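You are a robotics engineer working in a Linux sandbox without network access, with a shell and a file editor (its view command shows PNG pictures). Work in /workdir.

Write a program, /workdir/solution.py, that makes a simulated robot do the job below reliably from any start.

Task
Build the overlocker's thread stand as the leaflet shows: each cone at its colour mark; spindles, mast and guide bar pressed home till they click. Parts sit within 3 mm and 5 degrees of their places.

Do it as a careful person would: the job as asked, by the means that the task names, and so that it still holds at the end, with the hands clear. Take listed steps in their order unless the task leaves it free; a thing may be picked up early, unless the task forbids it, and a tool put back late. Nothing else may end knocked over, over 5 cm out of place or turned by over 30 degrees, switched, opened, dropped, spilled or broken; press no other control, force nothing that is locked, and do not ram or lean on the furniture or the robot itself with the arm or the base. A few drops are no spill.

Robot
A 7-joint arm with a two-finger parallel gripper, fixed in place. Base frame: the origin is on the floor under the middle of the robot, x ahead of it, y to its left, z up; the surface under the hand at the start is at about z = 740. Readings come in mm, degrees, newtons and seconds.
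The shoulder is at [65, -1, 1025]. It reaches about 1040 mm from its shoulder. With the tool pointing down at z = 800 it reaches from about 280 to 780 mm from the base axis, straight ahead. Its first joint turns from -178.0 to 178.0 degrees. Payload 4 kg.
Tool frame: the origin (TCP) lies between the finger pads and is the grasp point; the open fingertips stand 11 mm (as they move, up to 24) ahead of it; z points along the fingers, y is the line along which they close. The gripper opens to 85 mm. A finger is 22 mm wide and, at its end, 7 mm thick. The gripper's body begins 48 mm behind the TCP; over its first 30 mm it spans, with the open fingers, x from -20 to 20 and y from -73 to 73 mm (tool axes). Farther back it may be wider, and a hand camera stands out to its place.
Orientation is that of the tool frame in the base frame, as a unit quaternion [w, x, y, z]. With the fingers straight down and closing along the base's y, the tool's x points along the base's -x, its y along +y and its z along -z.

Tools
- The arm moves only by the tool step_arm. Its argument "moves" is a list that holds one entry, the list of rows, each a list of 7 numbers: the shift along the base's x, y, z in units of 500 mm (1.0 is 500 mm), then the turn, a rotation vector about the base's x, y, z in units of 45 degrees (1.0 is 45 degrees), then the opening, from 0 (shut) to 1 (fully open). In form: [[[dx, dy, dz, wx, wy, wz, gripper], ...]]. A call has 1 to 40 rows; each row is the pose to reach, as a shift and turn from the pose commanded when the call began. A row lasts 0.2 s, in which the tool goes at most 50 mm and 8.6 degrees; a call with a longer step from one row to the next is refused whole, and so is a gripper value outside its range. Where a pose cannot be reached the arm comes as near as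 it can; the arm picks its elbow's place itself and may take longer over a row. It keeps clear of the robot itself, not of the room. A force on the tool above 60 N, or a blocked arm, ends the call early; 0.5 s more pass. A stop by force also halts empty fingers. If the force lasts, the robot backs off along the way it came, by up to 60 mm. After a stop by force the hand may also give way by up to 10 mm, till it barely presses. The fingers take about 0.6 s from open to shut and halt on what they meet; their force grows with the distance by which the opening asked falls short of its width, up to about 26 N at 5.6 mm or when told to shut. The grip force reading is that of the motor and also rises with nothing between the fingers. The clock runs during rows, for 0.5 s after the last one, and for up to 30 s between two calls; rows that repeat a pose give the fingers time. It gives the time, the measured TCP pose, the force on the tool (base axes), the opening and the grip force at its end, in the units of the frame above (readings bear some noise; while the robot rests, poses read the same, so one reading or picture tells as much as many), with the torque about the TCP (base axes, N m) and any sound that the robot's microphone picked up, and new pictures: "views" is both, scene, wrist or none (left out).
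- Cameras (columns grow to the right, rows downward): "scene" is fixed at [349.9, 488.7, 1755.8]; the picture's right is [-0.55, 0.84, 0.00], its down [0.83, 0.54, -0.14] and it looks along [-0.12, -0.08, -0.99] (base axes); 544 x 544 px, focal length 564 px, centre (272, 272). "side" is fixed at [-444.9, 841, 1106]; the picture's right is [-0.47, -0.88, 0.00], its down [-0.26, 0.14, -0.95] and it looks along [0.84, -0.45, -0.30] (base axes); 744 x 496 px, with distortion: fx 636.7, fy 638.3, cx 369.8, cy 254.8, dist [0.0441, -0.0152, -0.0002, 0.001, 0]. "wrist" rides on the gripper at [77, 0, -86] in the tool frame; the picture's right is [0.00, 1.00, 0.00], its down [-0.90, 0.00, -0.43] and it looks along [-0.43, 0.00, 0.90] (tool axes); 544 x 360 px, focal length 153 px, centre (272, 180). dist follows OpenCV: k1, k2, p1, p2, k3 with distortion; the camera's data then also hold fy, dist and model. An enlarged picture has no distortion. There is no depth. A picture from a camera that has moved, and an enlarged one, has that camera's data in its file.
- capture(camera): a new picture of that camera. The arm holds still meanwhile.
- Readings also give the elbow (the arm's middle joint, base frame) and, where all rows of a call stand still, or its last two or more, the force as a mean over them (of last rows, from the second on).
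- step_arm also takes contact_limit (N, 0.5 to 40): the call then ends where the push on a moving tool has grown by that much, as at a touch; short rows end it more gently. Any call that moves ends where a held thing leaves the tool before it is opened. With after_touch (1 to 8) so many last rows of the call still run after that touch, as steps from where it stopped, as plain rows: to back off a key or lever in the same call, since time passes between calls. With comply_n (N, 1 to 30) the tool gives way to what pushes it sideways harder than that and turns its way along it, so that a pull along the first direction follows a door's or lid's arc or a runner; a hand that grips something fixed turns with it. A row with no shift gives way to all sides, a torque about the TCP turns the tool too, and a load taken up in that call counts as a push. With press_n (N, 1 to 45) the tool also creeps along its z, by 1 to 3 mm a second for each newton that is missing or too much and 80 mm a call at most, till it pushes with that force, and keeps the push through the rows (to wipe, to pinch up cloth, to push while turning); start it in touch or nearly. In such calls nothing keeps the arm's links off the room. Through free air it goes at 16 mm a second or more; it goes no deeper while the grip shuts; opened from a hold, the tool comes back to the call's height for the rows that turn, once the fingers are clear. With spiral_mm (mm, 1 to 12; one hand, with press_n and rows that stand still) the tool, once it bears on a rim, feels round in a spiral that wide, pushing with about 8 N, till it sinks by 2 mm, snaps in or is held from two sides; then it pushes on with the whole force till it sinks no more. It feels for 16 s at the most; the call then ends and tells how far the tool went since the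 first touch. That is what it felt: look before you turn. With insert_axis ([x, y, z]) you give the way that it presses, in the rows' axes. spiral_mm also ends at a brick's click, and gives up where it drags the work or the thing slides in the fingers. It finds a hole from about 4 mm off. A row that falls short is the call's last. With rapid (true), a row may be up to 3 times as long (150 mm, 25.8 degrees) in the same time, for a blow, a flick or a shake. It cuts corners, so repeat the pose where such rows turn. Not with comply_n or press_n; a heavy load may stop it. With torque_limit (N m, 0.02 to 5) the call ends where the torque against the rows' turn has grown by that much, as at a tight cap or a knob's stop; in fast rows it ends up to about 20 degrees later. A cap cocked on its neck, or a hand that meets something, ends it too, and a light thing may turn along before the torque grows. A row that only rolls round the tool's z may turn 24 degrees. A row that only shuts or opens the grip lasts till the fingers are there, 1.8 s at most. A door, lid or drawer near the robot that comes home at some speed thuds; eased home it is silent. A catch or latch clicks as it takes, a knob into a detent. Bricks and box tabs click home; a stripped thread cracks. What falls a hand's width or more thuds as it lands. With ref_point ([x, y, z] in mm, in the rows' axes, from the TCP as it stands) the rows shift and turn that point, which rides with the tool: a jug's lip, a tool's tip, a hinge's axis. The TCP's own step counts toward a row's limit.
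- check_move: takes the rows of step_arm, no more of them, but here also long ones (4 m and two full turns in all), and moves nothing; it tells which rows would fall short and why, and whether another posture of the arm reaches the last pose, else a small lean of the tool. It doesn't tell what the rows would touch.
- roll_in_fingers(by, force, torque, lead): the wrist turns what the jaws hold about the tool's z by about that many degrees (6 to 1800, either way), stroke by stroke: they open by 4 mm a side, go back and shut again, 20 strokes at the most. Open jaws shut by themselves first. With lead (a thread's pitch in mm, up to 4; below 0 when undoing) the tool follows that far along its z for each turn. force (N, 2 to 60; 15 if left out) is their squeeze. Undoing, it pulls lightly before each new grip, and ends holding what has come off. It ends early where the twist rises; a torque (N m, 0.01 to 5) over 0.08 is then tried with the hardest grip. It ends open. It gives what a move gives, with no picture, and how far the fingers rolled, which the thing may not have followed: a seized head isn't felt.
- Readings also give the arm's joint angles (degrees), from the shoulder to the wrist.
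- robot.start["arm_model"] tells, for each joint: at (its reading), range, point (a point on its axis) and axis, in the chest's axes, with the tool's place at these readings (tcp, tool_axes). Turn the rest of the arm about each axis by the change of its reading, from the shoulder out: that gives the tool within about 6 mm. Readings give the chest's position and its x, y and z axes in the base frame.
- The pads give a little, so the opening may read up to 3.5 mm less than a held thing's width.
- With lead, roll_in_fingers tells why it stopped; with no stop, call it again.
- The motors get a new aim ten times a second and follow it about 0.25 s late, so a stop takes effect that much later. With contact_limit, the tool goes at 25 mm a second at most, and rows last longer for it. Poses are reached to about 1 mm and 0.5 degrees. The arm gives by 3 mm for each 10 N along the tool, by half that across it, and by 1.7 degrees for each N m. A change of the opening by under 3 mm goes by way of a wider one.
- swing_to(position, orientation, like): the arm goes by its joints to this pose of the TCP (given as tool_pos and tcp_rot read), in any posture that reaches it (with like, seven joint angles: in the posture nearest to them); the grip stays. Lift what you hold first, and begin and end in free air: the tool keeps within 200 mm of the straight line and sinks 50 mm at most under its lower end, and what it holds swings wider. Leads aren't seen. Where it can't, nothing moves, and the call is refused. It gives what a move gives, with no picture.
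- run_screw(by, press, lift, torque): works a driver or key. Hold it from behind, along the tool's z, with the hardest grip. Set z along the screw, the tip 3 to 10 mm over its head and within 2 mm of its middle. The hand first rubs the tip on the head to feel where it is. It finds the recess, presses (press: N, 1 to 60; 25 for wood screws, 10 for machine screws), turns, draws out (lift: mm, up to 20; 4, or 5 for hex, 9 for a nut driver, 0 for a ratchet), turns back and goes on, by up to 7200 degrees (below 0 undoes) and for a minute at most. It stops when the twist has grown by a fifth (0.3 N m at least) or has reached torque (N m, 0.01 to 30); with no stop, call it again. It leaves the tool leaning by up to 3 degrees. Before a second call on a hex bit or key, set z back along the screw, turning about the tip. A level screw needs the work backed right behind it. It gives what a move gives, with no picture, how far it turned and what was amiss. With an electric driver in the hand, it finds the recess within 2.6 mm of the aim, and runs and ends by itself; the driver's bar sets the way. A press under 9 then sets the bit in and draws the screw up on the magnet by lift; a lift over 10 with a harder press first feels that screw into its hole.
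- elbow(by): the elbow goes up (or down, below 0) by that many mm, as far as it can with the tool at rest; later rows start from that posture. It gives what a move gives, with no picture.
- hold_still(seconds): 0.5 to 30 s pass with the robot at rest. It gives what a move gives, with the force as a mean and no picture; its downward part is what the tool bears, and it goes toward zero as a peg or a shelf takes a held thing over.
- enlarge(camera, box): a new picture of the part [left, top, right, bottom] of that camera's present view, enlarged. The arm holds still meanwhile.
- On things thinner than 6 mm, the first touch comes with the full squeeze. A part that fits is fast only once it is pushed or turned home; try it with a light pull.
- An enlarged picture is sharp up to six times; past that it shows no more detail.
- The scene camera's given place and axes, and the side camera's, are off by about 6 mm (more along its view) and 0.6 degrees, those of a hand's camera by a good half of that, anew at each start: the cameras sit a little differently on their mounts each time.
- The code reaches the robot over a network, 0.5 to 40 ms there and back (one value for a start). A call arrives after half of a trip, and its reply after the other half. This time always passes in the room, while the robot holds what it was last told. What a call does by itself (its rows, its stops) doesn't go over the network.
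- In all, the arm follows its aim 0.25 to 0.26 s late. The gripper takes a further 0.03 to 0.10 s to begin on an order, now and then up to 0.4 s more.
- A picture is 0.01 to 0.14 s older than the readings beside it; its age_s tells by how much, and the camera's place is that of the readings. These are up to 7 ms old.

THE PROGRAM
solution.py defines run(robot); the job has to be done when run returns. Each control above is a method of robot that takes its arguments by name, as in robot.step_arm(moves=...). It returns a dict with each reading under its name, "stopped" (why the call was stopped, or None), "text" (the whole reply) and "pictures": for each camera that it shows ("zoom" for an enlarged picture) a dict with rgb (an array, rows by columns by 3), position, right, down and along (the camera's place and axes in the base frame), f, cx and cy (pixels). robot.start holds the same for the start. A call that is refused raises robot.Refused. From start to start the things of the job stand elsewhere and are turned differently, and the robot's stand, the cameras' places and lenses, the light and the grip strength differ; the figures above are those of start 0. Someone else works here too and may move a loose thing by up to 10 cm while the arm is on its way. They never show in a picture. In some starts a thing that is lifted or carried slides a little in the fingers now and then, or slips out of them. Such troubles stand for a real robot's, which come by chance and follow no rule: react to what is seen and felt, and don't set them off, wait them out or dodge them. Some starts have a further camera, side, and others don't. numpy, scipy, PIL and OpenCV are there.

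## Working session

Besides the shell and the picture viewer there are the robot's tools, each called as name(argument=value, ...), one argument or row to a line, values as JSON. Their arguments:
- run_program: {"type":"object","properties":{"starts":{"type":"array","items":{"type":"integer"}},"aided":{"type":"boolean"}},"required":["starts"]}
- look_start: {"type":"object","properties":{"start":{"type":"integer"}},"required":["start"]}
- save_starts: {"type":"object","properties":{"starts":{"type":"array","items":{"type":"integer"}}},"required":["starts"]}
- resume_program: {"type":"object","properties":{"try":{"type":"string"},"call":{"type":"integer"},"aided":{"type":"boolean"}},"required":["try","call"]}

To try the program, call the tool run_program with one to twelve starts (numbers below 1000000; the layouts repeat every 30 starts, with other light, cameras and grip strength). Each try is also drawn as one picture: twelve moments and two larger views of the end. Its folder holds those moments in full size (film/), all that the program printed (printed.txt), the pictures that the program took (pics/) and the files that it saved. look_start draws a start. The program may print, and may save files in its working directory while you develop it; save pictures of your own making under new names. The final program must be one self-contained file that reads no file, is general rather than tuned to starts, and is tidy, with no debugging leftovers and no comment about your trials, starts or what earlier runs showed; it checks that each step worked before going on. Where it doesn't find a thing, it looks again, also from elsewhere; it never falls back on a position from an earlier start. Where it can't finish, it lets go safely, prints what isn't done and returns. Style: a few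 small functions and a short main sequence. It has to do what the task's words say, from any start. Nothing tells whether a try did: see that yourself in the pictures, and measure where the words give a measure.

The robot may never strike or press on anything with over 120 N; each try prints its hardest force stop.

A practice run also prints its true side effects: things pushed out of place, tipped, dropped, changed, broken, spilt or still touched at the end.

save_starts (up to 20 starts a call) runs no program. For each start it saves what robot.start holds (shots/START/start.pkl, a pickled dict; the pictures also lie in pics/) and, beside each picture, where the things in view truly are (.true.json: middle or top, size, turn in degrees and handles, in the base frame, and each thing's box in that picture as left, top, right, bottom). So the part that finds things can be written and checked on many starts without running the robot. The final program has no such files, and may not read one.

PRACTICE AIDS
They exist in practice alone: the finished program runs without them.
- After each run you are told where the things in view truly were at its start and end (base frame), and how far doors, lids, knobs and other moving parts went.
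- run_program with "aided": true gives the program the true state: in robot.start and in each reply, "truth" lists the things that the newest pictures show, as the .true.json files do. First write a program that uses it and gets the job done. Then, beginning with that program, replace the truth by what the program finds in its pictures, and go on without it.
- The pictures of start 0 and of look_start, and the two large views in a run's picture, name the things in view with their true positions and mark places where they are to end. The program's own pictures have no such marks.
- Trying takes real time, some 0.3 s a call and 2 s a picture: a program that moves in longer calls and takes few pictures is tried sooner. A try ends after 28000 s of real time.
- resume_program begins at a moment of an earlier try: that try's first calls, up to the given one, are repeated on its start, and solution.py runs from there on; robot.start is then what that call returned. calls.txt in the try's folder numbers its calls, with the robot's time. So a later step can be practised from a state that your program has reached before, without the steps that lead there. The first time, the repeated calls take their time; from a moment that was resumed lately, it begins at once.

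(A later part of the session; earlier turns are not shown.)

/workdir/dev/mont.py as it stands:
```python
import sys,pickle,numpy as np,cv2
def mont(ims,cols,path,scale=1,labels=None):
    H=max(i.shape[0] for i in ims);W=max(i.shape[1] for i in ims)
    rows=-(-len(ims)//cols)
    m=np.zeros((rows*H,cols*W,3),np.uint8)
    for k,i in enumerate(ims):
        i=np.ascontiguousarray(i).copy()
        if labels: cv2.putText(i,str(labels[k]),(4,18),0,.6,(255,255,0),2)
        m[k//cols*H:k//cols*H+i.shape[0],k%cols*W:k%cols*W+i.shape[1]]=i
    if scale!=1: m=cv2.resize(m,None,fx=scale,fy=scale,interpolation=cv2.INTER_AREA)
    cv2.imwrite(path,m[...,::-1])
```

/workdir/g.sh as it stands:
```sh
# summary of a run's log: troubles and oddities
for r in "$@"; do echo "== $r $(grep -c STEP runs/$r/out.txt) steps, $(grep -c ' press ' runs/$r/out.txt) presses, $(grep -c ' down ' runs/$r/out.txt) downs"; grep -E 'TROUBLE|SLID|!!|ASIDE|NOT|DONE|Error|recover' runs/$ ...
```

```bash
cd /workdir; cat src/70_steps.py src/90_main.py
```

```text
# ---------------------------------------------------------------- picking and placing

@dataclass
class Handling:
    grips: tuple        # (the fingertips' height over the part's foot, its width there), the best first
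    depth: float        # how far up the finger pads the grip's middle lies
    entry: float        # the foot's height over the table where it first meets what takes it
    seat: float         # the foot's height when the part is home
    clicks: bool = False


SPINDLE_TOP, MAST_TOP = 86, 262
HANDLING = {
    'spindle': Handling(((38, 10), (48, 10)), 15, BASE_TOP, 12, clicks=True),
    'pad': Handling(((1.5, 54),), 6.5, SPINDLE_TOP, BASE_TOP),
    'adapter': Handling(((2, 38),), 11, SPINDLE_TOP, BASE_TOP + 8),
    'cone': Handling(((58, 44), (68, 43), (78, 41)), 8, SPINDLE_TOP, BASE_TOP + 8),
    'mast': Handling(((175, 14),), 5, BASE_TOP, 12, clicks=True),
    'bar': Handling(((11.3, 32),), 7, MAST_TOP, MAST_TOP - 10, clicks=True),
}
PRESS = 11
NUDGES = ((0, 0), (0, 0), (0, 1.3), (0, -1.3), (1.3, 0), (-1.3, 0), (0, 2.6), (0, -2.6))


@dataclass
class Grasp:
    thing: Thing
    at: np.ndarray      # the tool's pose in the frame of the part as it was seen
    hold: np.ndarray    # the part's pose in the tool frame, turned as it is to be built in
    width: float
    play: float         # by how much the open fingers are wider than the part
    dislike: float

    @property
    def tool(self):
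        return self.thing.place @ self.at


def grasp_pose(point, low, depth, width, heading, tilt):
    """The tool's pose with the fingertips' lowest corner at height low and the pads centred on a point's vertical."""
    t = np.radians(abs(tilt)) + 1e-6
    inset = (min(depth / np.tan(t), 22 / np.cos(t) - depth * np.tan(t)) - depth * np.tan(t)) / 2
    side = 1 if tilt >= 0 else -1
    T = hand_pose((*point[:2], low), heading, tilt) @ pose((11 * side, 0, -fingertip(width)))
    return pose(-side * inset * np.cross(Z, T[:3, 1])) @ T


def grasps(bench, thing):
    """The ways to take a thing."""
    how, place = HANDLING[thing.kind], thing.place
    out = bench.arm.outward(thing.middle)
    for (rank, (height, width)), play in itertools.product(enumerate(how.grips), (14, 7)):
        dislike = 3 * rank + 14 - play
        if lean(place) < 45:
            headings = out + np.arange(-165, 166, 15)
            if thing.kind == 'bar':
                headings = bearing(place[:3, 1]) + np.array([0, 180])
            for heading, tilt in itertools.product(headings, range(-30, 51, 5)):
                T = grasp_pose(thing.middle, place[2, 3] + height, how.depth, width, heading, tilt)
                yield Grasp(thing, inv(place) @ T, inv(T) @ pose(place[:3, 3], (heading - 90) * Z), width, play,
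                            dislike + 0.15 * abs(tilt - 15) + 0.03 * abs(wrap(heading - out)))
        else:
            for end in (place, place @ pose(thing.shape.size[2] * Z, 180 * Y)):
                if (end[:3, 2] @ bench.base.place[:3, 0] > 0) != bench.mast_foot_left:
                    continue
                T = grasp_pose(apply(end, height * Z), bench.room[2, 3] + 1.5, 5, width, bearing(end[:3, 2]), -30)
                yield Grasp(thing, inv(place) @ T, inv(T) @ end @ pose(turn=180 * Z * (end[2, 1] > 0)), width, play,
                            dislike)


def overhead(bench, T, hold):
    """About where the tool will be when it carries a part over everything, above T."""
    hang = max(27, -(T[:3, :3] @ hold[:3, 3])[2])
    return raised(T, max(40, bench.safe_height() - 27 + hang - T[2, 3]))


def best_placing(bench, thing, hold, width, target):
    """(merit, the hand's clearance, the part's turn) for the best way to bring a held part to a target pose."""
    hand, options = box_points(hand_boxes(width + 7)), []
    for turn in np.arange(-165, 166, 15) if thing.shape.round else [0]:
        T = target @ pose(turn=turn * Z) @ inv(hold)
        bend = 15 if lean(T) > 125 else -60
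        if bench.arm.reaches(T, bend) and bench.arm.reaches(overhead(bench, T, hold), bend):
            room = bench.clearance(apply(T, hand), thing)
            options.append((min(room, 10) - 0.02 * abs(turn), room, turn))
    return max(options, default=(-99, -99, 0))


def grasp_room(bench, grasp):
    return bench.clearance(apply(grasp.tool, box_points(hand_boxes(grasp.width + grasp.play))), grasp.thing)


def plan(bench, things, target, least=3):
    """The grasp that leaves most room, both where the part is and where it goes; None if there is too little."""
    best, merit, placings = None, -np.inf, {}
    for grasp in sorted((g for thing in things for g in grasps(bench, thing)), key=lambda g: g.dislike):
        if 20 - grasp.dislike <= merit:
            break
        T = grasp.tool
        if any(norm((T - bad)[:3, 3]) < 20 and abs(T[:3, 1] @ bad[:3, 1]) > 0.8 for bad in bench.blocked):
            continue
        if bench.arm.reaches(T) and bench.arm.reaches(overhead(bench, T, grasp.hold)):
            key = tuple(grasp.hold.round(1).flat)
            if key not in placings:
                placings[key] = best_placing(bench, grasp.thing, grasp.hold, grasp.width, target)
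            room = grasp_room(bench, grasp) if placings[key][1] > least else least
            if room > least and min(room, 10) + placings[key][0] - grasp.dislike > merit:
                best, merit = grasp, min(room, 10) + placings[key][0] - grasp.dislike
    return best


def plan_room(bench, thing):
    """A grasp and a free spot for moving a hemmed-in part, or else what most stands in its way."""
    def in_the_way(other):
        return (other.top - bench.room[2, 3] + 40) / norm((other.middle - thing.middle)[:2])

    others = [t for t in bench.things if t is not thing and t.quality and not t.built and t.kind in HANDLING
              and t.kind != 'spindle' and in_the_way(t) > 0.55]
    spot = bench.free_spot(thing.middle)
    for other in [thing] + sorted(others, key=in_the_way, reverse=True):
        grasp = plan(bench, [other], spot) if other.shape.round else None
        if grasp:
            return grasp, spot
    return None, None


def look_round(bench, grasp):
    """From well above a part, looks whether it is still there and still free."""
    thing = grasp.thing
    picture = bench.arm.look(thing.middle * (1, 1, 0) + circle(190, bench.room[2, 3])[:, 0])
    bench.notice(picture, thing.middle, (140, 140), ('pad', 'adapter', 'cone'))
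    if thing not in bench.things:
        raise Trouble(f'the {thing.kind} is no longer where it was')
    if grasp_room(bench, grasp) < -1:
        raise Trouble(f'something is in the way beside the {thing.kind}')


def aim_at(bench, thing):
    """From just above a part, measures its place, or that of the block in which it stands."""
    holder = [t for t in bench.of('block') if t.gap(thing.place[None, :3, 3])[0] < 0]
    guide = holder[0] if holder else thing
    picture = bench.arm.look(apply(guide.place, guide.shape.corners() + 15 * np.sign(guide.shape.corners() - Z)))
    seen = bench.recognise(picture, guide.kind, guide.place, known=True)
    print('  aim', thing.kind, seen and (round(float(seen.quality), 2), seen.middle - guide.middle))
    if not seen:
        thing.quality = 0
        raise Trouble(f'the {thing.kind} is no longer where it was')
    thing.place, guide.place = seen.place @ inv(guide.place) @ thing.place, seen.place


def pick(bench, grasp):
    """Takes up a part."""
    arm, thing = bench.arm, grasp.thing
    over = thing.top - grasp.tool[2, 3] + 32
    bench.straighten_arm()
    arm.opening = grasp.width + grasp.play
    print('  pick', thing.kind, apply(inv(bench.base.place), thing.middle), 'tilt', round(180 - lean(grasp.tool)), 'twist', round(arm.twist(grasp.tool)), 'w', grasp.width, grasp.play, 'room', round(grasp_room(bench, grasp)))
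    bench.travel(raised(grasp.tool, max(over + 25, bench.safe_height() - grasp.tool[2, 3])))
    look_round(bench, grasp)
    bench.travel(raised(grasp.tool, over + 25))
    aim_at(bench, thing)
    arm.settle(raised(grasp.tool, over))
    if arm.follow([raised(arm.aim, grasp.tool[2, 3] - arm.tool[2, 3])], contact_limit=5):
        thing.quality = 0
        bench.blocked.append(grasp.tool)
        raise Trouble(f'the fingers met something beside the {thing.kind}')
    arm.settle(grasp.tool)
    arm.grip(0)
    print('  gripped', arm.width, arm.force, arm.reply['grasp_force'], arm.reply['joint angles'])
    bench.held, bench.hold, bench.grasp = thing, inv(arm.tool) @ grasp.tool @ grasp.hold, grasp
    bench.things.remove(thing)
    check_grip(bench)
    arm.follow([raised(arm.aim, 25)], step=8)
    check_grip(bench)


def check_grip(bench):
    if not -5.5 < bench.arm.width - bench.grasp.width < 3.5:
        raise Trouble(f'the {bench.held.kind} is not firmly in the fingers')


def measure_hold(bench):
    """Looks how the part sits in the fingers; if it isn't as it was, tries the ways it can have slid."""
    arm, shape = bench.arm, bench.held.shape
    check_grip(bench)
    picture = arm.look(apply(arm.tool @ bench.hold, shape.corners() + 8 * np.sign(shape.corners() - Z)))

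    def refit(hold):
        x, quality, shown = fit([picture], shape, lambda x, p: (p.camera, arm.tool @ pose(x[:3], x[3:]) @ hold),
                                (2, 1, 2, 0.5, 1.5, 0.5), 3)
        hold = pose(x[:3], x[3:]) @ hold
        slide = arm.tool[:3, :3] @ (hold @ inv(bench.hold))[:3, 3]
        doubt = norm(slide * (60 / bench.grasp.width, 60 / bench.grasp.width, 1)) + norm(rotvec(hold @ inv(bench.hold)))
        return quality * min(1, shown / 0.4) - 0.004 * doubt, hold

    quality, hold = refit(bench.hold)
    first = quality
    if quality < 0.76:
        down = -arm.tool[2, :3]
        slides = itertools.product(np.arange(-5, 31, 2.5), (-4, 0, 4), (-10, -4, 0, 4, 10))
        quality, hold = max((refit(pose(fall * down + side * np.cross(Y, down) + 15 * Z, pitch * Y) @ pose(-15 * Z)
                                   @ bench.hold) for fall, side, pitch in slides), key=lambda attempt: attempt[0])
    E = hold @ inv(bench.hold)
    print('  hold', E[:3, 3], rotvec(E), round(first, 2), round(quality, 2), arm.width, 'SLID' * bool(norm(E[:3, 3]) > 3))
    if quality < 0.5:
        raise Trouble(f'it is not clear how the {bench.held.kind} sits in the fingers')
    bench.hold = hold


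def foot_height(bench):
    return (bench.arm.tool @ bench.hold)[2, 3] - bench.room[2, 3]


def lower(bench):
    """Lowers the held part till it meets something, slowly at the way in and at the seat."""
    arm, how, now = bench.arm, HANDLING[bench.held.kind], foot_height(bench)
    heights = np.r_[how.entry + 3:how.entry - 6:-1.3, how.entry - 6:how.seat + 3:-5, how.seat + 3:how.seat - 8:-1.3]
    arm.follow([raised(arm.aim, height - now) for height in heights if height < now], contact_limit=4)
    print('  down', (inv(bench.base.place) @ arm.tool @ bench.hold)[:3, 3], arm.force)
    check_grip(bench)


def press(bench, goal):
    """Presses the held part down till it clicks or sinks, keeping the yielding arm over the goal, and eases off."""
    arm, start, eased = bench.arm, foot_height(bench), bench.arm.aim
    for _ in range(16):
        if arm.clicked or foot_height(bench) < start - 4:
            break
        if norm(arm.force) > PRESS:
            arm.follow([eased] * 3, step=3)
            break
        arm.follow([pose(0.6 * (goal - arm.tool)[:3, 3] * (1, 1, 0) - 1.4 * Z) @ arm.aim])
    print('  press', _, (inv(bench.base.place) @ arm.tool @ bench.hold)[:3, 3], arm.force)
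    check_grip(bench)


def seat(bench, goal):
    """Lowers and presses the held part; tells whether it went home, and lifts it out again if not."""
    arm, how = bench.arm, HANDLING[bench.held.kind]

    def is_home():
        return arm.clicked if how.clicks else foot_height(bench) < how.seat + 2.5

    arm.clicked = False
    for _ in range(3):
        lower(bench)
        met = foot_height(bench)
        if not is_home():
            press(bench, goal)
        if is_home():
            return True
        if foot_height(bench) > met - 4:
            break
    deep = foot_height(bench) < how.seat + 2.5
    held_fast = arm.follow([raised(arm.aim, how.entry + 10 - foot_height(bench))], step=3, contact_limit=6)
    if how.entry == BASE_TOP and 1.5 < abs(met - how.entry) < 5:
        sight = (bench.hold - arm.mount)[:3, 3]
        bench.hold = pose(sight * (how.entry - met) / (arm.tool[2, :3] @ sight)) @ bench.hold
    return held_fast and (deep or arm.clicked)


def insert(bench, slot):
    """Brings the held part to its place and puts it in, feeling for the way."""
    arm, thing = bench.arm, bench.held
    how = HANDLING[thing.kind]

    def placing():
        _, room, turn = best_placing(bench, thing, bench.hold, bench.grasp.width, bench.base.place @ pose((slot, 0, how.seat)))
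        if room < -1:
            raise Trouble(f'the hand has no room to put the {thing.kind} in')
        return turn

    def at(height, x=0, y=0):
        return bench.base.place @ pose((slot + x, y, height), turn * Z) @ inv(bench.hold)

    plain = {'spindle': (np.sign(slot) * 87 - slot, 0), 'mast': (0, -20)}.get(thing.kind, (0, 0))
    turn = placing()
    bench.travel(overhead(bench, at(how.entry, 0, -100), bench.hold))
    bench.find_base()
    bench.travel(at(how.entry + 30, *plain))
    print('  joints', arm.reply['joint angles'], 'turn', turn)
    for nudge in NUDGES:
        measure_hold(bench)
        placing()
        arm.follow([at(how.entry + 30), at(how.entry + 10)])
        if not bench.check_base(slot, 0.6):
            raise Trouble('the base is no longer where it was')
        arm.settle(at(how.entry + 4, *nudge))
        if seat(bench, at(how.seat, *nudge)):
            thing.place = bench.base.place @ pose((slot, 0, how.seat))
            return
        arm.follow([at(how.entry + 30), at(how.entry + 30, *plain)])
    raise Trouble(f'the {thing.kind} does not go in')


def set_down(bench, place):
    """Lowers the held part to a pose on the table till it touches, and lets go."""
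    arm, thing = bench.arm, bench.held
    bench.travel(raised(place, 45) @ inv(bench.hold))
    arm.follow([raised(arm.aim, -60)], step=4, contact_limit=4)
    thing.place = arm.tool @ bench.hold
    print('  set down', thing.kind, foot_height(bench))
    thing.place = place
    let_go(bench)


def let_go(bench):
    """Opens the fingers a little and lifts them clear of the part."""
    arm, thing = bench.arm, bench.held
    arm.follow([arm.tool])
    arm.grip(arm.width + 8)
    bench.things.append(thing)
    bench.held = None
    arm.follow([raised(arm.aim, thing.top + 45 - arm.tool[2, 3])], step=15)


def is_seated(bench, thing):
    """Looks whether a part sits where it should."""
    picture = bench.arm.look(apply(thing.place, thing.shape.corners() * 1.15))
    x, quality, shown = fit([picture], thing.shape, lambda x, p: (p.camera, thing.place @ pose(x[:3], x[3:])),
                            (2, 2, 3, 1, 1, 0.01), 3)
    print('  seat', x, round(quality, 2), round(shown, 2))
    return quality > 0.5 and norm(x[:3]) < 4


def fetch(bench, kind, colour, target):
    """Takes up a part so that it can go to the target; first moves aside what hems it in."""
    for _ in range(4):
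        things = bench.find(kind, colour)
        grasp = plan(bench, things, target)
        if grasp:
            break
        aside, spot = plan_room(bench, things[0])
        if not aside:
            break
        print('  ASIDE', aside.thing.kind, aside.thing.colour, apply(inv(bench.base.place), spot[:3, 3]))
        pick(bench, aside)
        set_down(bench, spot @ pose(turn=best_placing(bench, aside.thing, bench.hold, aside.width, spot)[2] * Z))
    grasp = grasp or plan(bench, things, target, least=0)
    if not grasp:
        raise Trouble(f'the hand has no room to take the {kind}')
    pick(bench, grasp)


def build_in(bench, kind, slot, colour):
    fetch(bench, kind, colour, bench.base.place @ pose((slot, 0, HANDLING[kind].seat)))
    thing = bench.held
    insert(bench, slot)
    let_go(bench)
    thing.built = True
    if not is_seated(bench, thing):
        print('NOT SEATED')


def recover(bench):
    """Gets the hand empty and clear after a mishap, and looks what has become of its load."""
    arm, thing = bench.arm, bench.held
    print('  recover', arm.width, apply(inv(bench.base.place), arm.tool[:3, 3]), arm.reply['stopped'])
    if thing:
        arm.follow([arm.aim] * 3)
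        arm.look(apply(arm.tool, circle(100, 30)[:, 0]))
        if arm.width > 4:
            set_down(bench, bench.grasp.tool @ bench.grasp.hold)
        else:
            thing.place, bench.held = pose((*arm.tool[:2, 3], bench.room[2, 3])), None
            bench.things.append(thing)
        thing.quality = 0
    arm.follow([raised(arm.aim, max(0, bench.safe_height() - arm.aim[2, 3]))], step=15)
    arm.grip(85)
    if thing:
        bench.scan(thing.middle)


def run(robot):
    arm = Arm(robot)
    bench = set_up(arm)
    print((inv(bench.base.place) @ bench.room)[:3, 3].round(1), bench.base.place[:3, 3].round(2))
    for spot in bench.survey_spots():
        bench.scan(spot)
    build(bench)


def build(bench):
    steps = [(kind, slot, k if kind == 'cone' else None) for kind in ('spindle', 'pad', 'adapter', 'cone')
             for k, slot in enumerate(HOLES)] + [('mast', 0, None), ('bar', 0, None)]
    for step in steps[sum(t.built for t in bench.things) - 1:]:
        for attempt in range(6):
            print('STEP', step, ' '.join(f'{t.kind[:2]}{t.colour if t.colour is not None else ""}{"" if t.quality else "?"}' for t in sorted(bench.things, key=lambda t: t.kind) if not t.built))
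            try:
                build_in(bench, *step)
                break
            except Trouble as trouble:
                print('TROUBLE', trouble)
                recover(bench)
        else:
            return
    bench.go_look(bench.base.middle - 100 * bench.base.place[:3, 1], 450)
    print('DONE')
```

```bash
cd /workdir; N=30 sh g.sh 017_start4 017_start5 017_start6 017_start7 017_start8 017_start9; ls runs/017_start5; grep -c 'heard: snap' runs/017_*/out.txt
```

```text
== 017_start4 18 steps, 3 presses, 20 downs
[220|52] ASIDE cone 1 [-285.48 -209.59 0. ]
[538|120] DONE
== 017_start5 13 steps, 4 presses, 10 downs
[42|14] hold [-1.06 -0.86 16.77] [-0.23 0.97 -0.07] -0.0 0.73 9.8 SLID
[102|26] hold [-0.1 -2.06 -2.19] [-0.42 -0.38 -0.14] 0.68 0.79 9.7 SLID
[129|32] hold [-3.69 -2.36 5.37] [-0.49 1.08 -0.13] 0.71 0.83 9.6 SLID
[242|54] !! step_arm heard: thud / stopped in row 5: the held thing left the tool; the commanded pose is now the measured one
[242|54] TROUBLE the arm was stopped on its way
[242|54] recover 0.0 [-290.55 80.36 162.74] stopped in row 5: the held thing left the tool; the commanded pose is now the measured one
[287|74] TROUBLE no loose pad is to be seen
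[287|74] recover 84.8 [197.45 -29.31 254.84] None
[329|92] TROUBLE no loose pad is to be seen
[329|92] recover 84.8 [199.99 -29.9 252.74] None
[371|110] TROUBLE no loose pad is to be seen
[371|110] recover 84.8 [199.62 -30.95 252.64] None
[413|128] TROUBLE no loose pad is to be seen
[413|128] recover 84.8 [195. -26.81 252.84] None
[453|146] TROUBLE no loose pad is to be seen
[453|146] recover 84.8 [197.52 -29.38 254.44] None
== 017_start6 18 steps, 12 presses, 29 downs
[99|26] hold [-2.41 -0.1 3.05] [0. 0.89 0. ] 0.73 0.76 10.0 SLID
[571|120] hold [ 0.32 -0.63 3.43] [0.11 0.65 0.1 ] 0.59 0.79 14.3 SLID
[618|128] DONE
== 017_start7 18 steps, 4 presses, 19 downs
[521|118] DONE
== 017_start8 19 steps, 8 presses, 25 downs
[309|72] TROUBLE the adapter is no longer where it was
[309|72] recover 52.3 [ 40.41 -99.32 92.09] None
[541|120] DONE
== 017_start9 18 steps, 7 presses, 22 downs
[126|32] hold [-3.66 0.54 4.23] [-0. 0.98 -0. ] 0.75 0.83 10.0 SLID
[456|104] hold [ 2.55 -0.31 -1.88] [-0.03 -0.37 -0.02] 0.73 0.75 43.1 SLID
[490|110] hold [2.92 0.25 2.01] [0.1 1.04 0.2 ] 0.58 0.8 14.1 SLID
[548|120] DONE
calls.txt
film
film.png
log.pkl
out.txt
pics
printed.txt
solution.py
runs/017_start4/out.txt:6
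runs/017_start5/out.txt:4
runs/017_start6/out.txt:6
runs/017_start7/out.txt:6
runs/017_start8/out.txt:6
runs/017_start9/out.txt:6
```

```bash
cd /workdir; sed -n '/STEP (.pad., 124/,$p' runs/017_start5/out.txt | head -40 | cut -c1-260; cat runs/017_start5/printed.txt | tail -50; cat dev/show.py; cat dev/env.py
```

```text
[228|52] STEP ('pad', 124, None) ad ad ad ad ba bl co0 co1 co2 co3 ma pa
[228|52]   pick pad [-282.76   88.57    4.  ] tilt 20 twist -60 w 54 14 room 6
[232|54]   aim pad (0.98, array([0.16, 0.25, 0.  ]))
[240|54]   gripped 52.8 [-0.5  0.7  2.6] 42.0 [88.1, 72.5, 3.4, 34.8, 16.9, 65.8, -74.0]
[242|54]      !! step_arm heard: thud / stopped in row 5: the held thing left the tool; the commanded pose is now the measured one
[242|54] TROUBLE the arm was stopped on its way
[242|54]   recover 0.0 [-290.55   80.36  162.74] stopped in row 5: the held thing left the tool; the commanded pose is now the measured one
[248|56]    truth after pad [('felt pad', array([-48.,   0.,  27.]), 0), ('felt pad', array([51.,  1., 27.]), 0), ('felt pad', array([-123.,   -0.,   27.]), 0), ('felt pad', array([-231.,  151.,   25.]), 74)]
[248|56] STEP ('pad', 124, None) ad ad ad ad ba bl co2 co0 co1 co3 ma pa?
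[257|61]   STRAIGHTEN [45.2, -6.8, 30.2, 124.9, -5.5, 47.9, 32.9]
[259|61]    -> [78.6, 19.9, -0.5, 99.8, 0.5, 55.0, -0.3]
[271|67]   STRAIGHTEN [29.9, 13.4, 36.8, 105.5, -24.3, 68.6, 110.6]
[273|67]    -> [79.5, 20.1, 0.9, 99.5, -0.5, 55.5, 0.6]
[287|74] TROUBLE no loose pad is to be seen
[287|74]   recover 84.8 [197.45 -29.31 254.84] None
[289|74] STEP ('pad', 124, None) ad ad ad ad ba bl co2 co1 co0 co3 ma pa?
[299|79]   STRAIGHTEN [45.7, -6.9, 31.0, 124.3, -5.4, 48.6, 33.2]
[301|79]    -> [78.6, 20.0, -0.6, 99.9, 0.5, 55.1, -0.5]
[313|85]   STRAIGHTEN [28.8, 13.8, 36.3, 105.5, -24.6, 68.4, 111.6]
[315|85]    -> [79.0, 20.0, 0.1, 99.7, -0.2, 55.2, 0.5]
[329|92] TROUBLE no loose pad is to be seen
[329|92]   recover 84.8 [199.99 -29.9  252.74] None
[331|92] STEP ('pad', 124, None) ad ad ad ad ba bl co2 co0 co1 co3 ma pa?
[341|97]   STRAIGHTEN [46.6, -6.8, 30.8, 124.0, -4.4, 48.7, 31.1]
[343|97]    -> [78.6, 20.0, -0.2, 99.7, -0.2, 55.2, 0.2]
[355|103]   STRAIGHTEN [30.5, 13.6, 37.8, 105.4, -25.0, 68.6, 111.6]
[357|103]    -> [79.8, 20.0, 1.0, 99.8, -0.4, 55.1, 0.6]
[371|110] TROUBLE no loose pad is to be seen
[371|110]   recover 84.8 [199.62 -30.95 252.64] None
[373|110] STEP ('pad', 124, None) ad ad ad ad ba bl co2 co0 co1 co3 ma pa?
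[383|115]   STRAIGHTEN [45.7, -7.2, 30.4, 124.5, -5.0, 48.6, 32.3]
[385|115]    -> [80.3, 19.9, 1.7, 99.9, -0.5, 55.1, 0.6]
[397|121]   STRAIGHTEN [29.4, 14.1, 37.0, 104.9, -24.9, 69.1, 111.9]
[399|121]    -> [78.5, 20.1, -0.3, 99.7, -0.1, 55.4, 0.5]
[413|128] TROUBLE no loose pad is to be seen
[413|128]   recover 84.8 [195.   -26.81 252.84] None
[415|128] STEP ('pad', 124, None) ad ad ad ad ba bl co2 co0 co1 co3 ma pa?
[437|139]   STRAIGHTEN [29.4, 13.4, 36.1, 105.6, -24.5, 68.3, 110.7]
[439|139]    -> [78.8, 20.0, -0.4, 99.8, 0.5, 55.1, -0.4]
[453|146] TROUBLE no loose pad is to be seen
from env import *
run=sys.argv[1];D=load(run);L=D['log'];idx=[int(a) for a in sys.argv[2:]]
mont([overlay(L[i]) for i in idx],3 if len(idx)>4 else 2,'/workdir/pics/show.png',labels=[f"{i} {L[i]['tag']}" for i in idx])
import sys,glob,time,json;sys.path.insert(0,'/workdir/dev')
from mont import *
for f in sorted(glob.glob('/workdir/src/[1-8]*.py')): exec(compile(open(f).read(),f,'exec'))
np.set_printoptions(precision=2,suppress=True,linewidth=160)
def draw(im,pic,shape,T,col=(0,255,255),s=1):
    p,t=shape.outline(apply(inv(T),pic.camera[:3,3]));p=apply(T,p);p=p[pic.shows(p)]
    for u,v in pic.project(p)*s: cv2.circle(im,(int((u-.5)*16),int((v-.5)*16)),12,col,-1,cv2.LINE_AA,4)
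def hand(l): return [(l['tool'],*b) for b in hand_boxes(l['width']-2.5)[:-3]]
def load(run):
    D=pickle.load(open(f'/workdir/runs/{run}/log.pkl','rb'))
    return D
def mount_of(D):
    s=D['start'];T=pose(s['tool_pos']);T[:3,:3]=Rotation.from_quat(np.roll(s['tcp_rot'],-1)).as_matrix()
    return inv(T)@camera_pose(s['pictures']['wrist'])
def calib(D):
    b=[t for t in D['start']['truth'] if 'base' in t['name']][0]
    B=pose([*b['centre'][:2],740],b['yaw']*Z)
    pics=[Picture(l['pic'],screens=hand(l)) for l in D['log'] if l['tag']=='cal']
    model=lambda x,p:(p.given@pose(x[:3],x[3:6]),B@pose(x[6:9],x[9]*Z))
    x,q,s=fit(pics,SHAPES['base'],model,[4,4,8,.5,.5,.5,10,10,2,2],8)
    return pose(x[:3],x[3:6]),model(x,pics[0])[1],x,q,s
def P(l):
    d=dict(l['pic']);d['rgb']=cv2.imdecode(d['jpg'],1);l['rgb']=d['rgb']
    return Picture(d,l['C'],hand(l))
def overlay(l):
    p=P(l);im=l['rgb'].copy()
    if l['held']: draw(im,p,SHAPES[l['held']],l['tool']@l['hold'],(255,0,255))
    return im

def bench_of(l):
    b=Bench(None);b.room,b.white,b.marks,b.hold=l['room'],l['white'],l['marks'],l['hold']
    b.things=[Thing(t[0],t[1],t[4] if len(t)>4 else 1,t[2],t[3]) for t in l['things']];b.base=b.things[0];return b
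```

View /workdir/runs/017_start5/film.png

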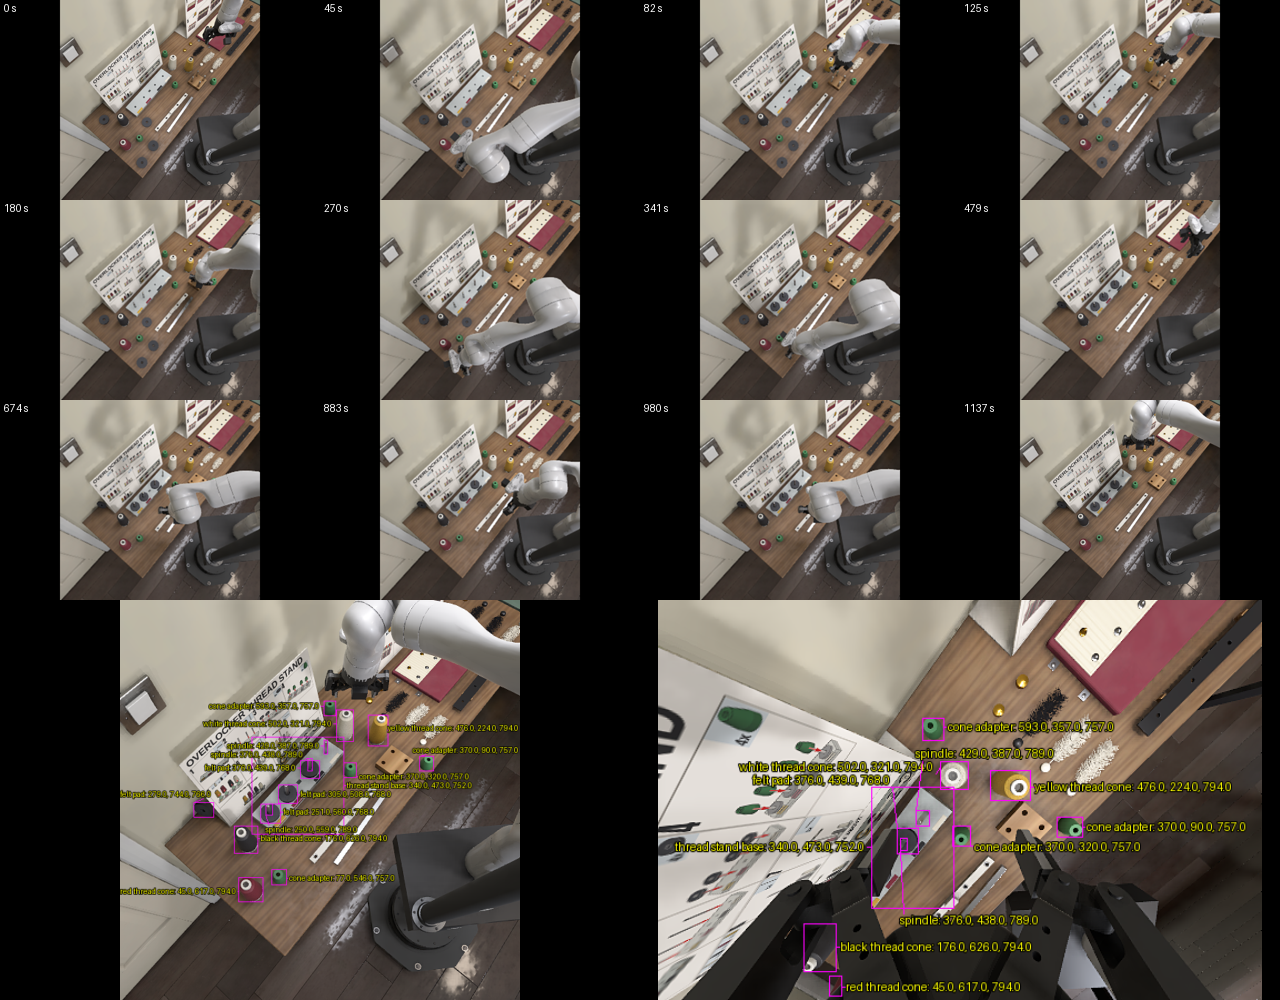

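```bash
cd /workdir/dev; python3 show.py 017_start5 53 54 55 56; cat mont.py
```

```text
import sys,pickle,numpy as np,cv2
def mont(ims,cols,path,scale=1,labels=None):
    H=max(i.shape[0] for i in ims);W=max(i.shape[1] for i in ims)
    rows=-(-len(ims)//cols)
    m=np.zeros((rows*H,cols*W,3),np.uint8)
    for k,i in enumerate(ims):
        i=np.ascontiguousarray(i).copy()
        if labels: cv2.putText(i,str(labels[k]),(4,18),0,.6,(255,255,0),2)
        m[k//cols*H:k//cols*H+i.shape[0],k%cols*W:k%cols*W+i.shape[1]]=i
    if scale!=1: m=cv2.resize(m,None,fx=scale,fy=scale,interpolation=cv2.INTER_AREA)
    cv2.imwrite(path,m[...,::-1])
```

View /workdir/pics/show.png

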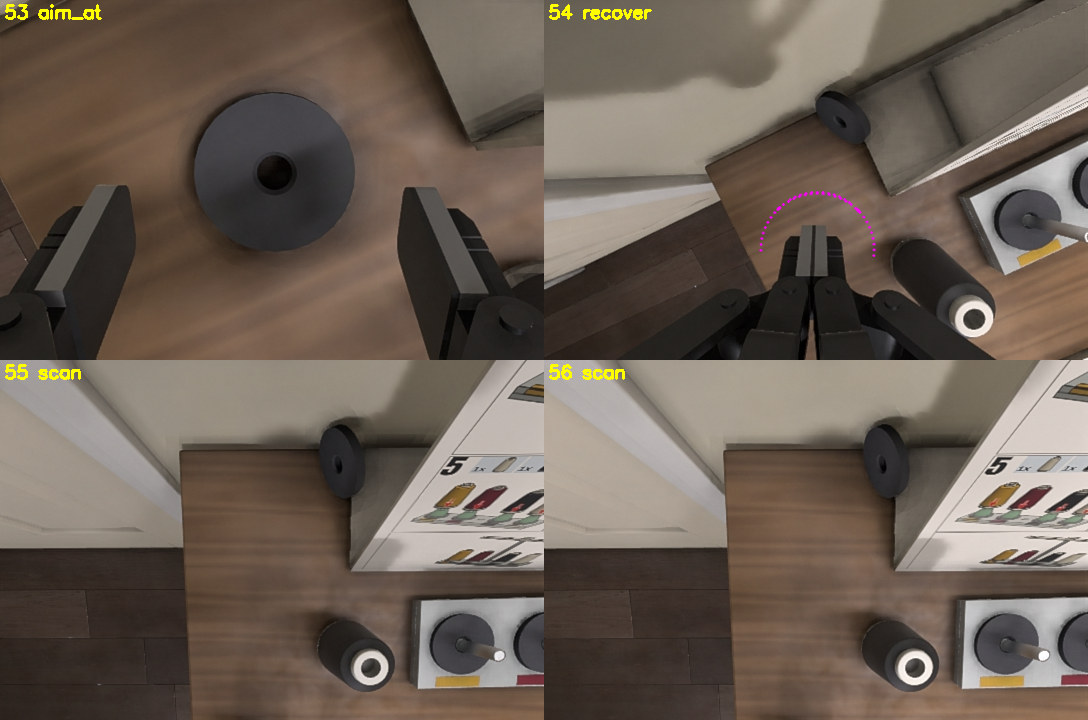

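```bash
cd /workdir; for r in 4 6 7 8 9; do echo == $r; grep -E 'STEP|  seat' runs/017_start$r/out.txt | sed 's/.*STEP (.\([a-z]*\).*/\1/; s/.*seat//' | paste - - | sed 's/  */ /g' | awk '{print $1,$(NF-1),$NF}' | tr '\n' ';'; echo; done; grep -h '  seat' runs/017_start*/out.txt | sed 's/.*seat//' | tr -d '[]' | awk '{d=sqrt($1*$1+$2*$2+$3*$3); if(d>2) print}' ; cd dev; python3 show.py 016_start3 21 23 27 29 33 35
```

```text
== 4
spindle 0.88 1.0;spindle 0.9 1.0;spindle 0.81 1.0;spindle 0.92 1.0;pad 0.87 1.0;pad 0.88 1.0;pad 0.89 1.0;pad 0.88 1.0;adapter 0.87 1.0;adapter 0.9 1.0;adapter 0.85 1.0;adapter 0.75 1.0;cone 0.82 1.0;cone 0.82 1.0;cone 0.81 1.0;cone 0.78 1.0;mast 0.88 0.8;bar 0.87 0.99;
== 6
spindle 0.87 1.0;spindle 0.86 1.0;spindle 0.9 1.0;spindle 0.86 1.0;pad 0.89 1.0;pad 0.87 1.0;pad 0.83 1.0;pad 0.84 1.0;adapter 0.9 1.0;adapter 0.79 1.0;adapter 0.88 1.0;adapter 0.92 1.0;cone 0.81 1.0;cone 0.81 1.0;cone 0.8 1.0;cone 0.75 1.0;mast 0.88 0.89;bar 0.84 0.99;
== 7
spindle 0.84 1.0;spindle 0.9 1.0;spindle 0.95 1.0;spindle 0.94 1.0;pad 0.89 1.0;pad 0.88 1.0;pad 0.87 1.0;pad 0.8 1.0;adapter 0.89 1.0;adapter 0.89 1.0;adapter 0.87 1.0;adapter 0.86 1.0;cone 0.8 1.0;cone 0.84 1.0;cone 1.0 1.0;cone 0.77 1.0;mast 0.83 0.85;bar 0.74 0.98;
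== 8
spindle 0.95 1.0;spindle 0.9 1.0;spindle 0.95 1.0;spindle 0.82 1.0;pad 0.85 1.0;pad 0.9 1.0;pad 0.84 1.0;pad 0.87 1.0;adapter 0.86 1.0;adapter 0.87 1.0;adapter adapter adapter;[ 1.0 adapter;[-0.35 1.0 cone;[-0.68 1.0 cone;[-0.02 1.0 cone;[ 1.0 cone;[ 1.0 mast;[ 0.89 bar;[ 0.87 0.99;
== 9
spindle 0.83 1.0;spindle 0.83 1.0;spindle 0.97 1.0;spindle 0.88 1.0;pad 0.82 1.0;pad 0.78 1.0;pad 0.89 1.0;pad 0.83 1.0;adapter 0.85 1.0;adapter 0.89 1.0;adapter 0.84 1.0;adapter 0.86 1.0;cone 0.82 1.0;cone 0.83 1.0;cone 0.82 1.0;cone 0.8 1.0;mast 0.92 0.89;bar 0.89 0.99;
 -0.07  0.85  2.01  0.16 -0.03 -0.   0.82 1.0
 -0.45 -1.35  1.8   0.27  0.   -0.   0.82 1.0
 -1.25  0.07  1.83  0.24  0.01 -0.   0.81 1.0
 -0.57 -0.79  2.36  0.14 -0.08 -0.   0.78 1.0
 -0.13 -0.9   1.85 -0.75 -0.1   0.   0.91 1.0
 -0.23 -1.97 -0.4  -1.22  0.01  0.   0.87 1.0
  0.32 -0.17  2.14  0.17  0.03 -0.   0.81 1.0
  1.08  0.86  2.21  0.18  0.02 -0.   0.75 1.0
  0.17  0.55  2.74  0.02  0.01 -0.   0.8 1.0
 -0.68  0.14  2.1   0.23  0.13 -0.   0.84 1.0
 -0.17  2.08 -0.17  1.05  0.23 -0.   1.0 1.0
 -0.71  0.09  2.63 -0.01  0.05 -0.   0.77 1.0
  0.05 -2.26  0.21 -1.28  0.01 -0.   0.9 1.0
 -0.68  1.09  2.69  0.12  0.01 -0.   0.81 1.0
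  0.45 -0.4   2.23  0.18 -0.02 -0.   0.81 1.0
  0.85 -0.49  2.56  0.16 -0.02 -0.   0.79 1.0
 -0.24 -0.07  2.69 -0.04  0.   -0.   0.82 1.0
 -0.19 -0.34  2.26  0.19  0.07 -0.   0.83 1.0
 -0.34 -1.1   2.68  0.    0.05 -0.   0.82 1.0
 -0.73 -1.26  2.37  0.04 -0.07 -0.   0.8 1.0
```

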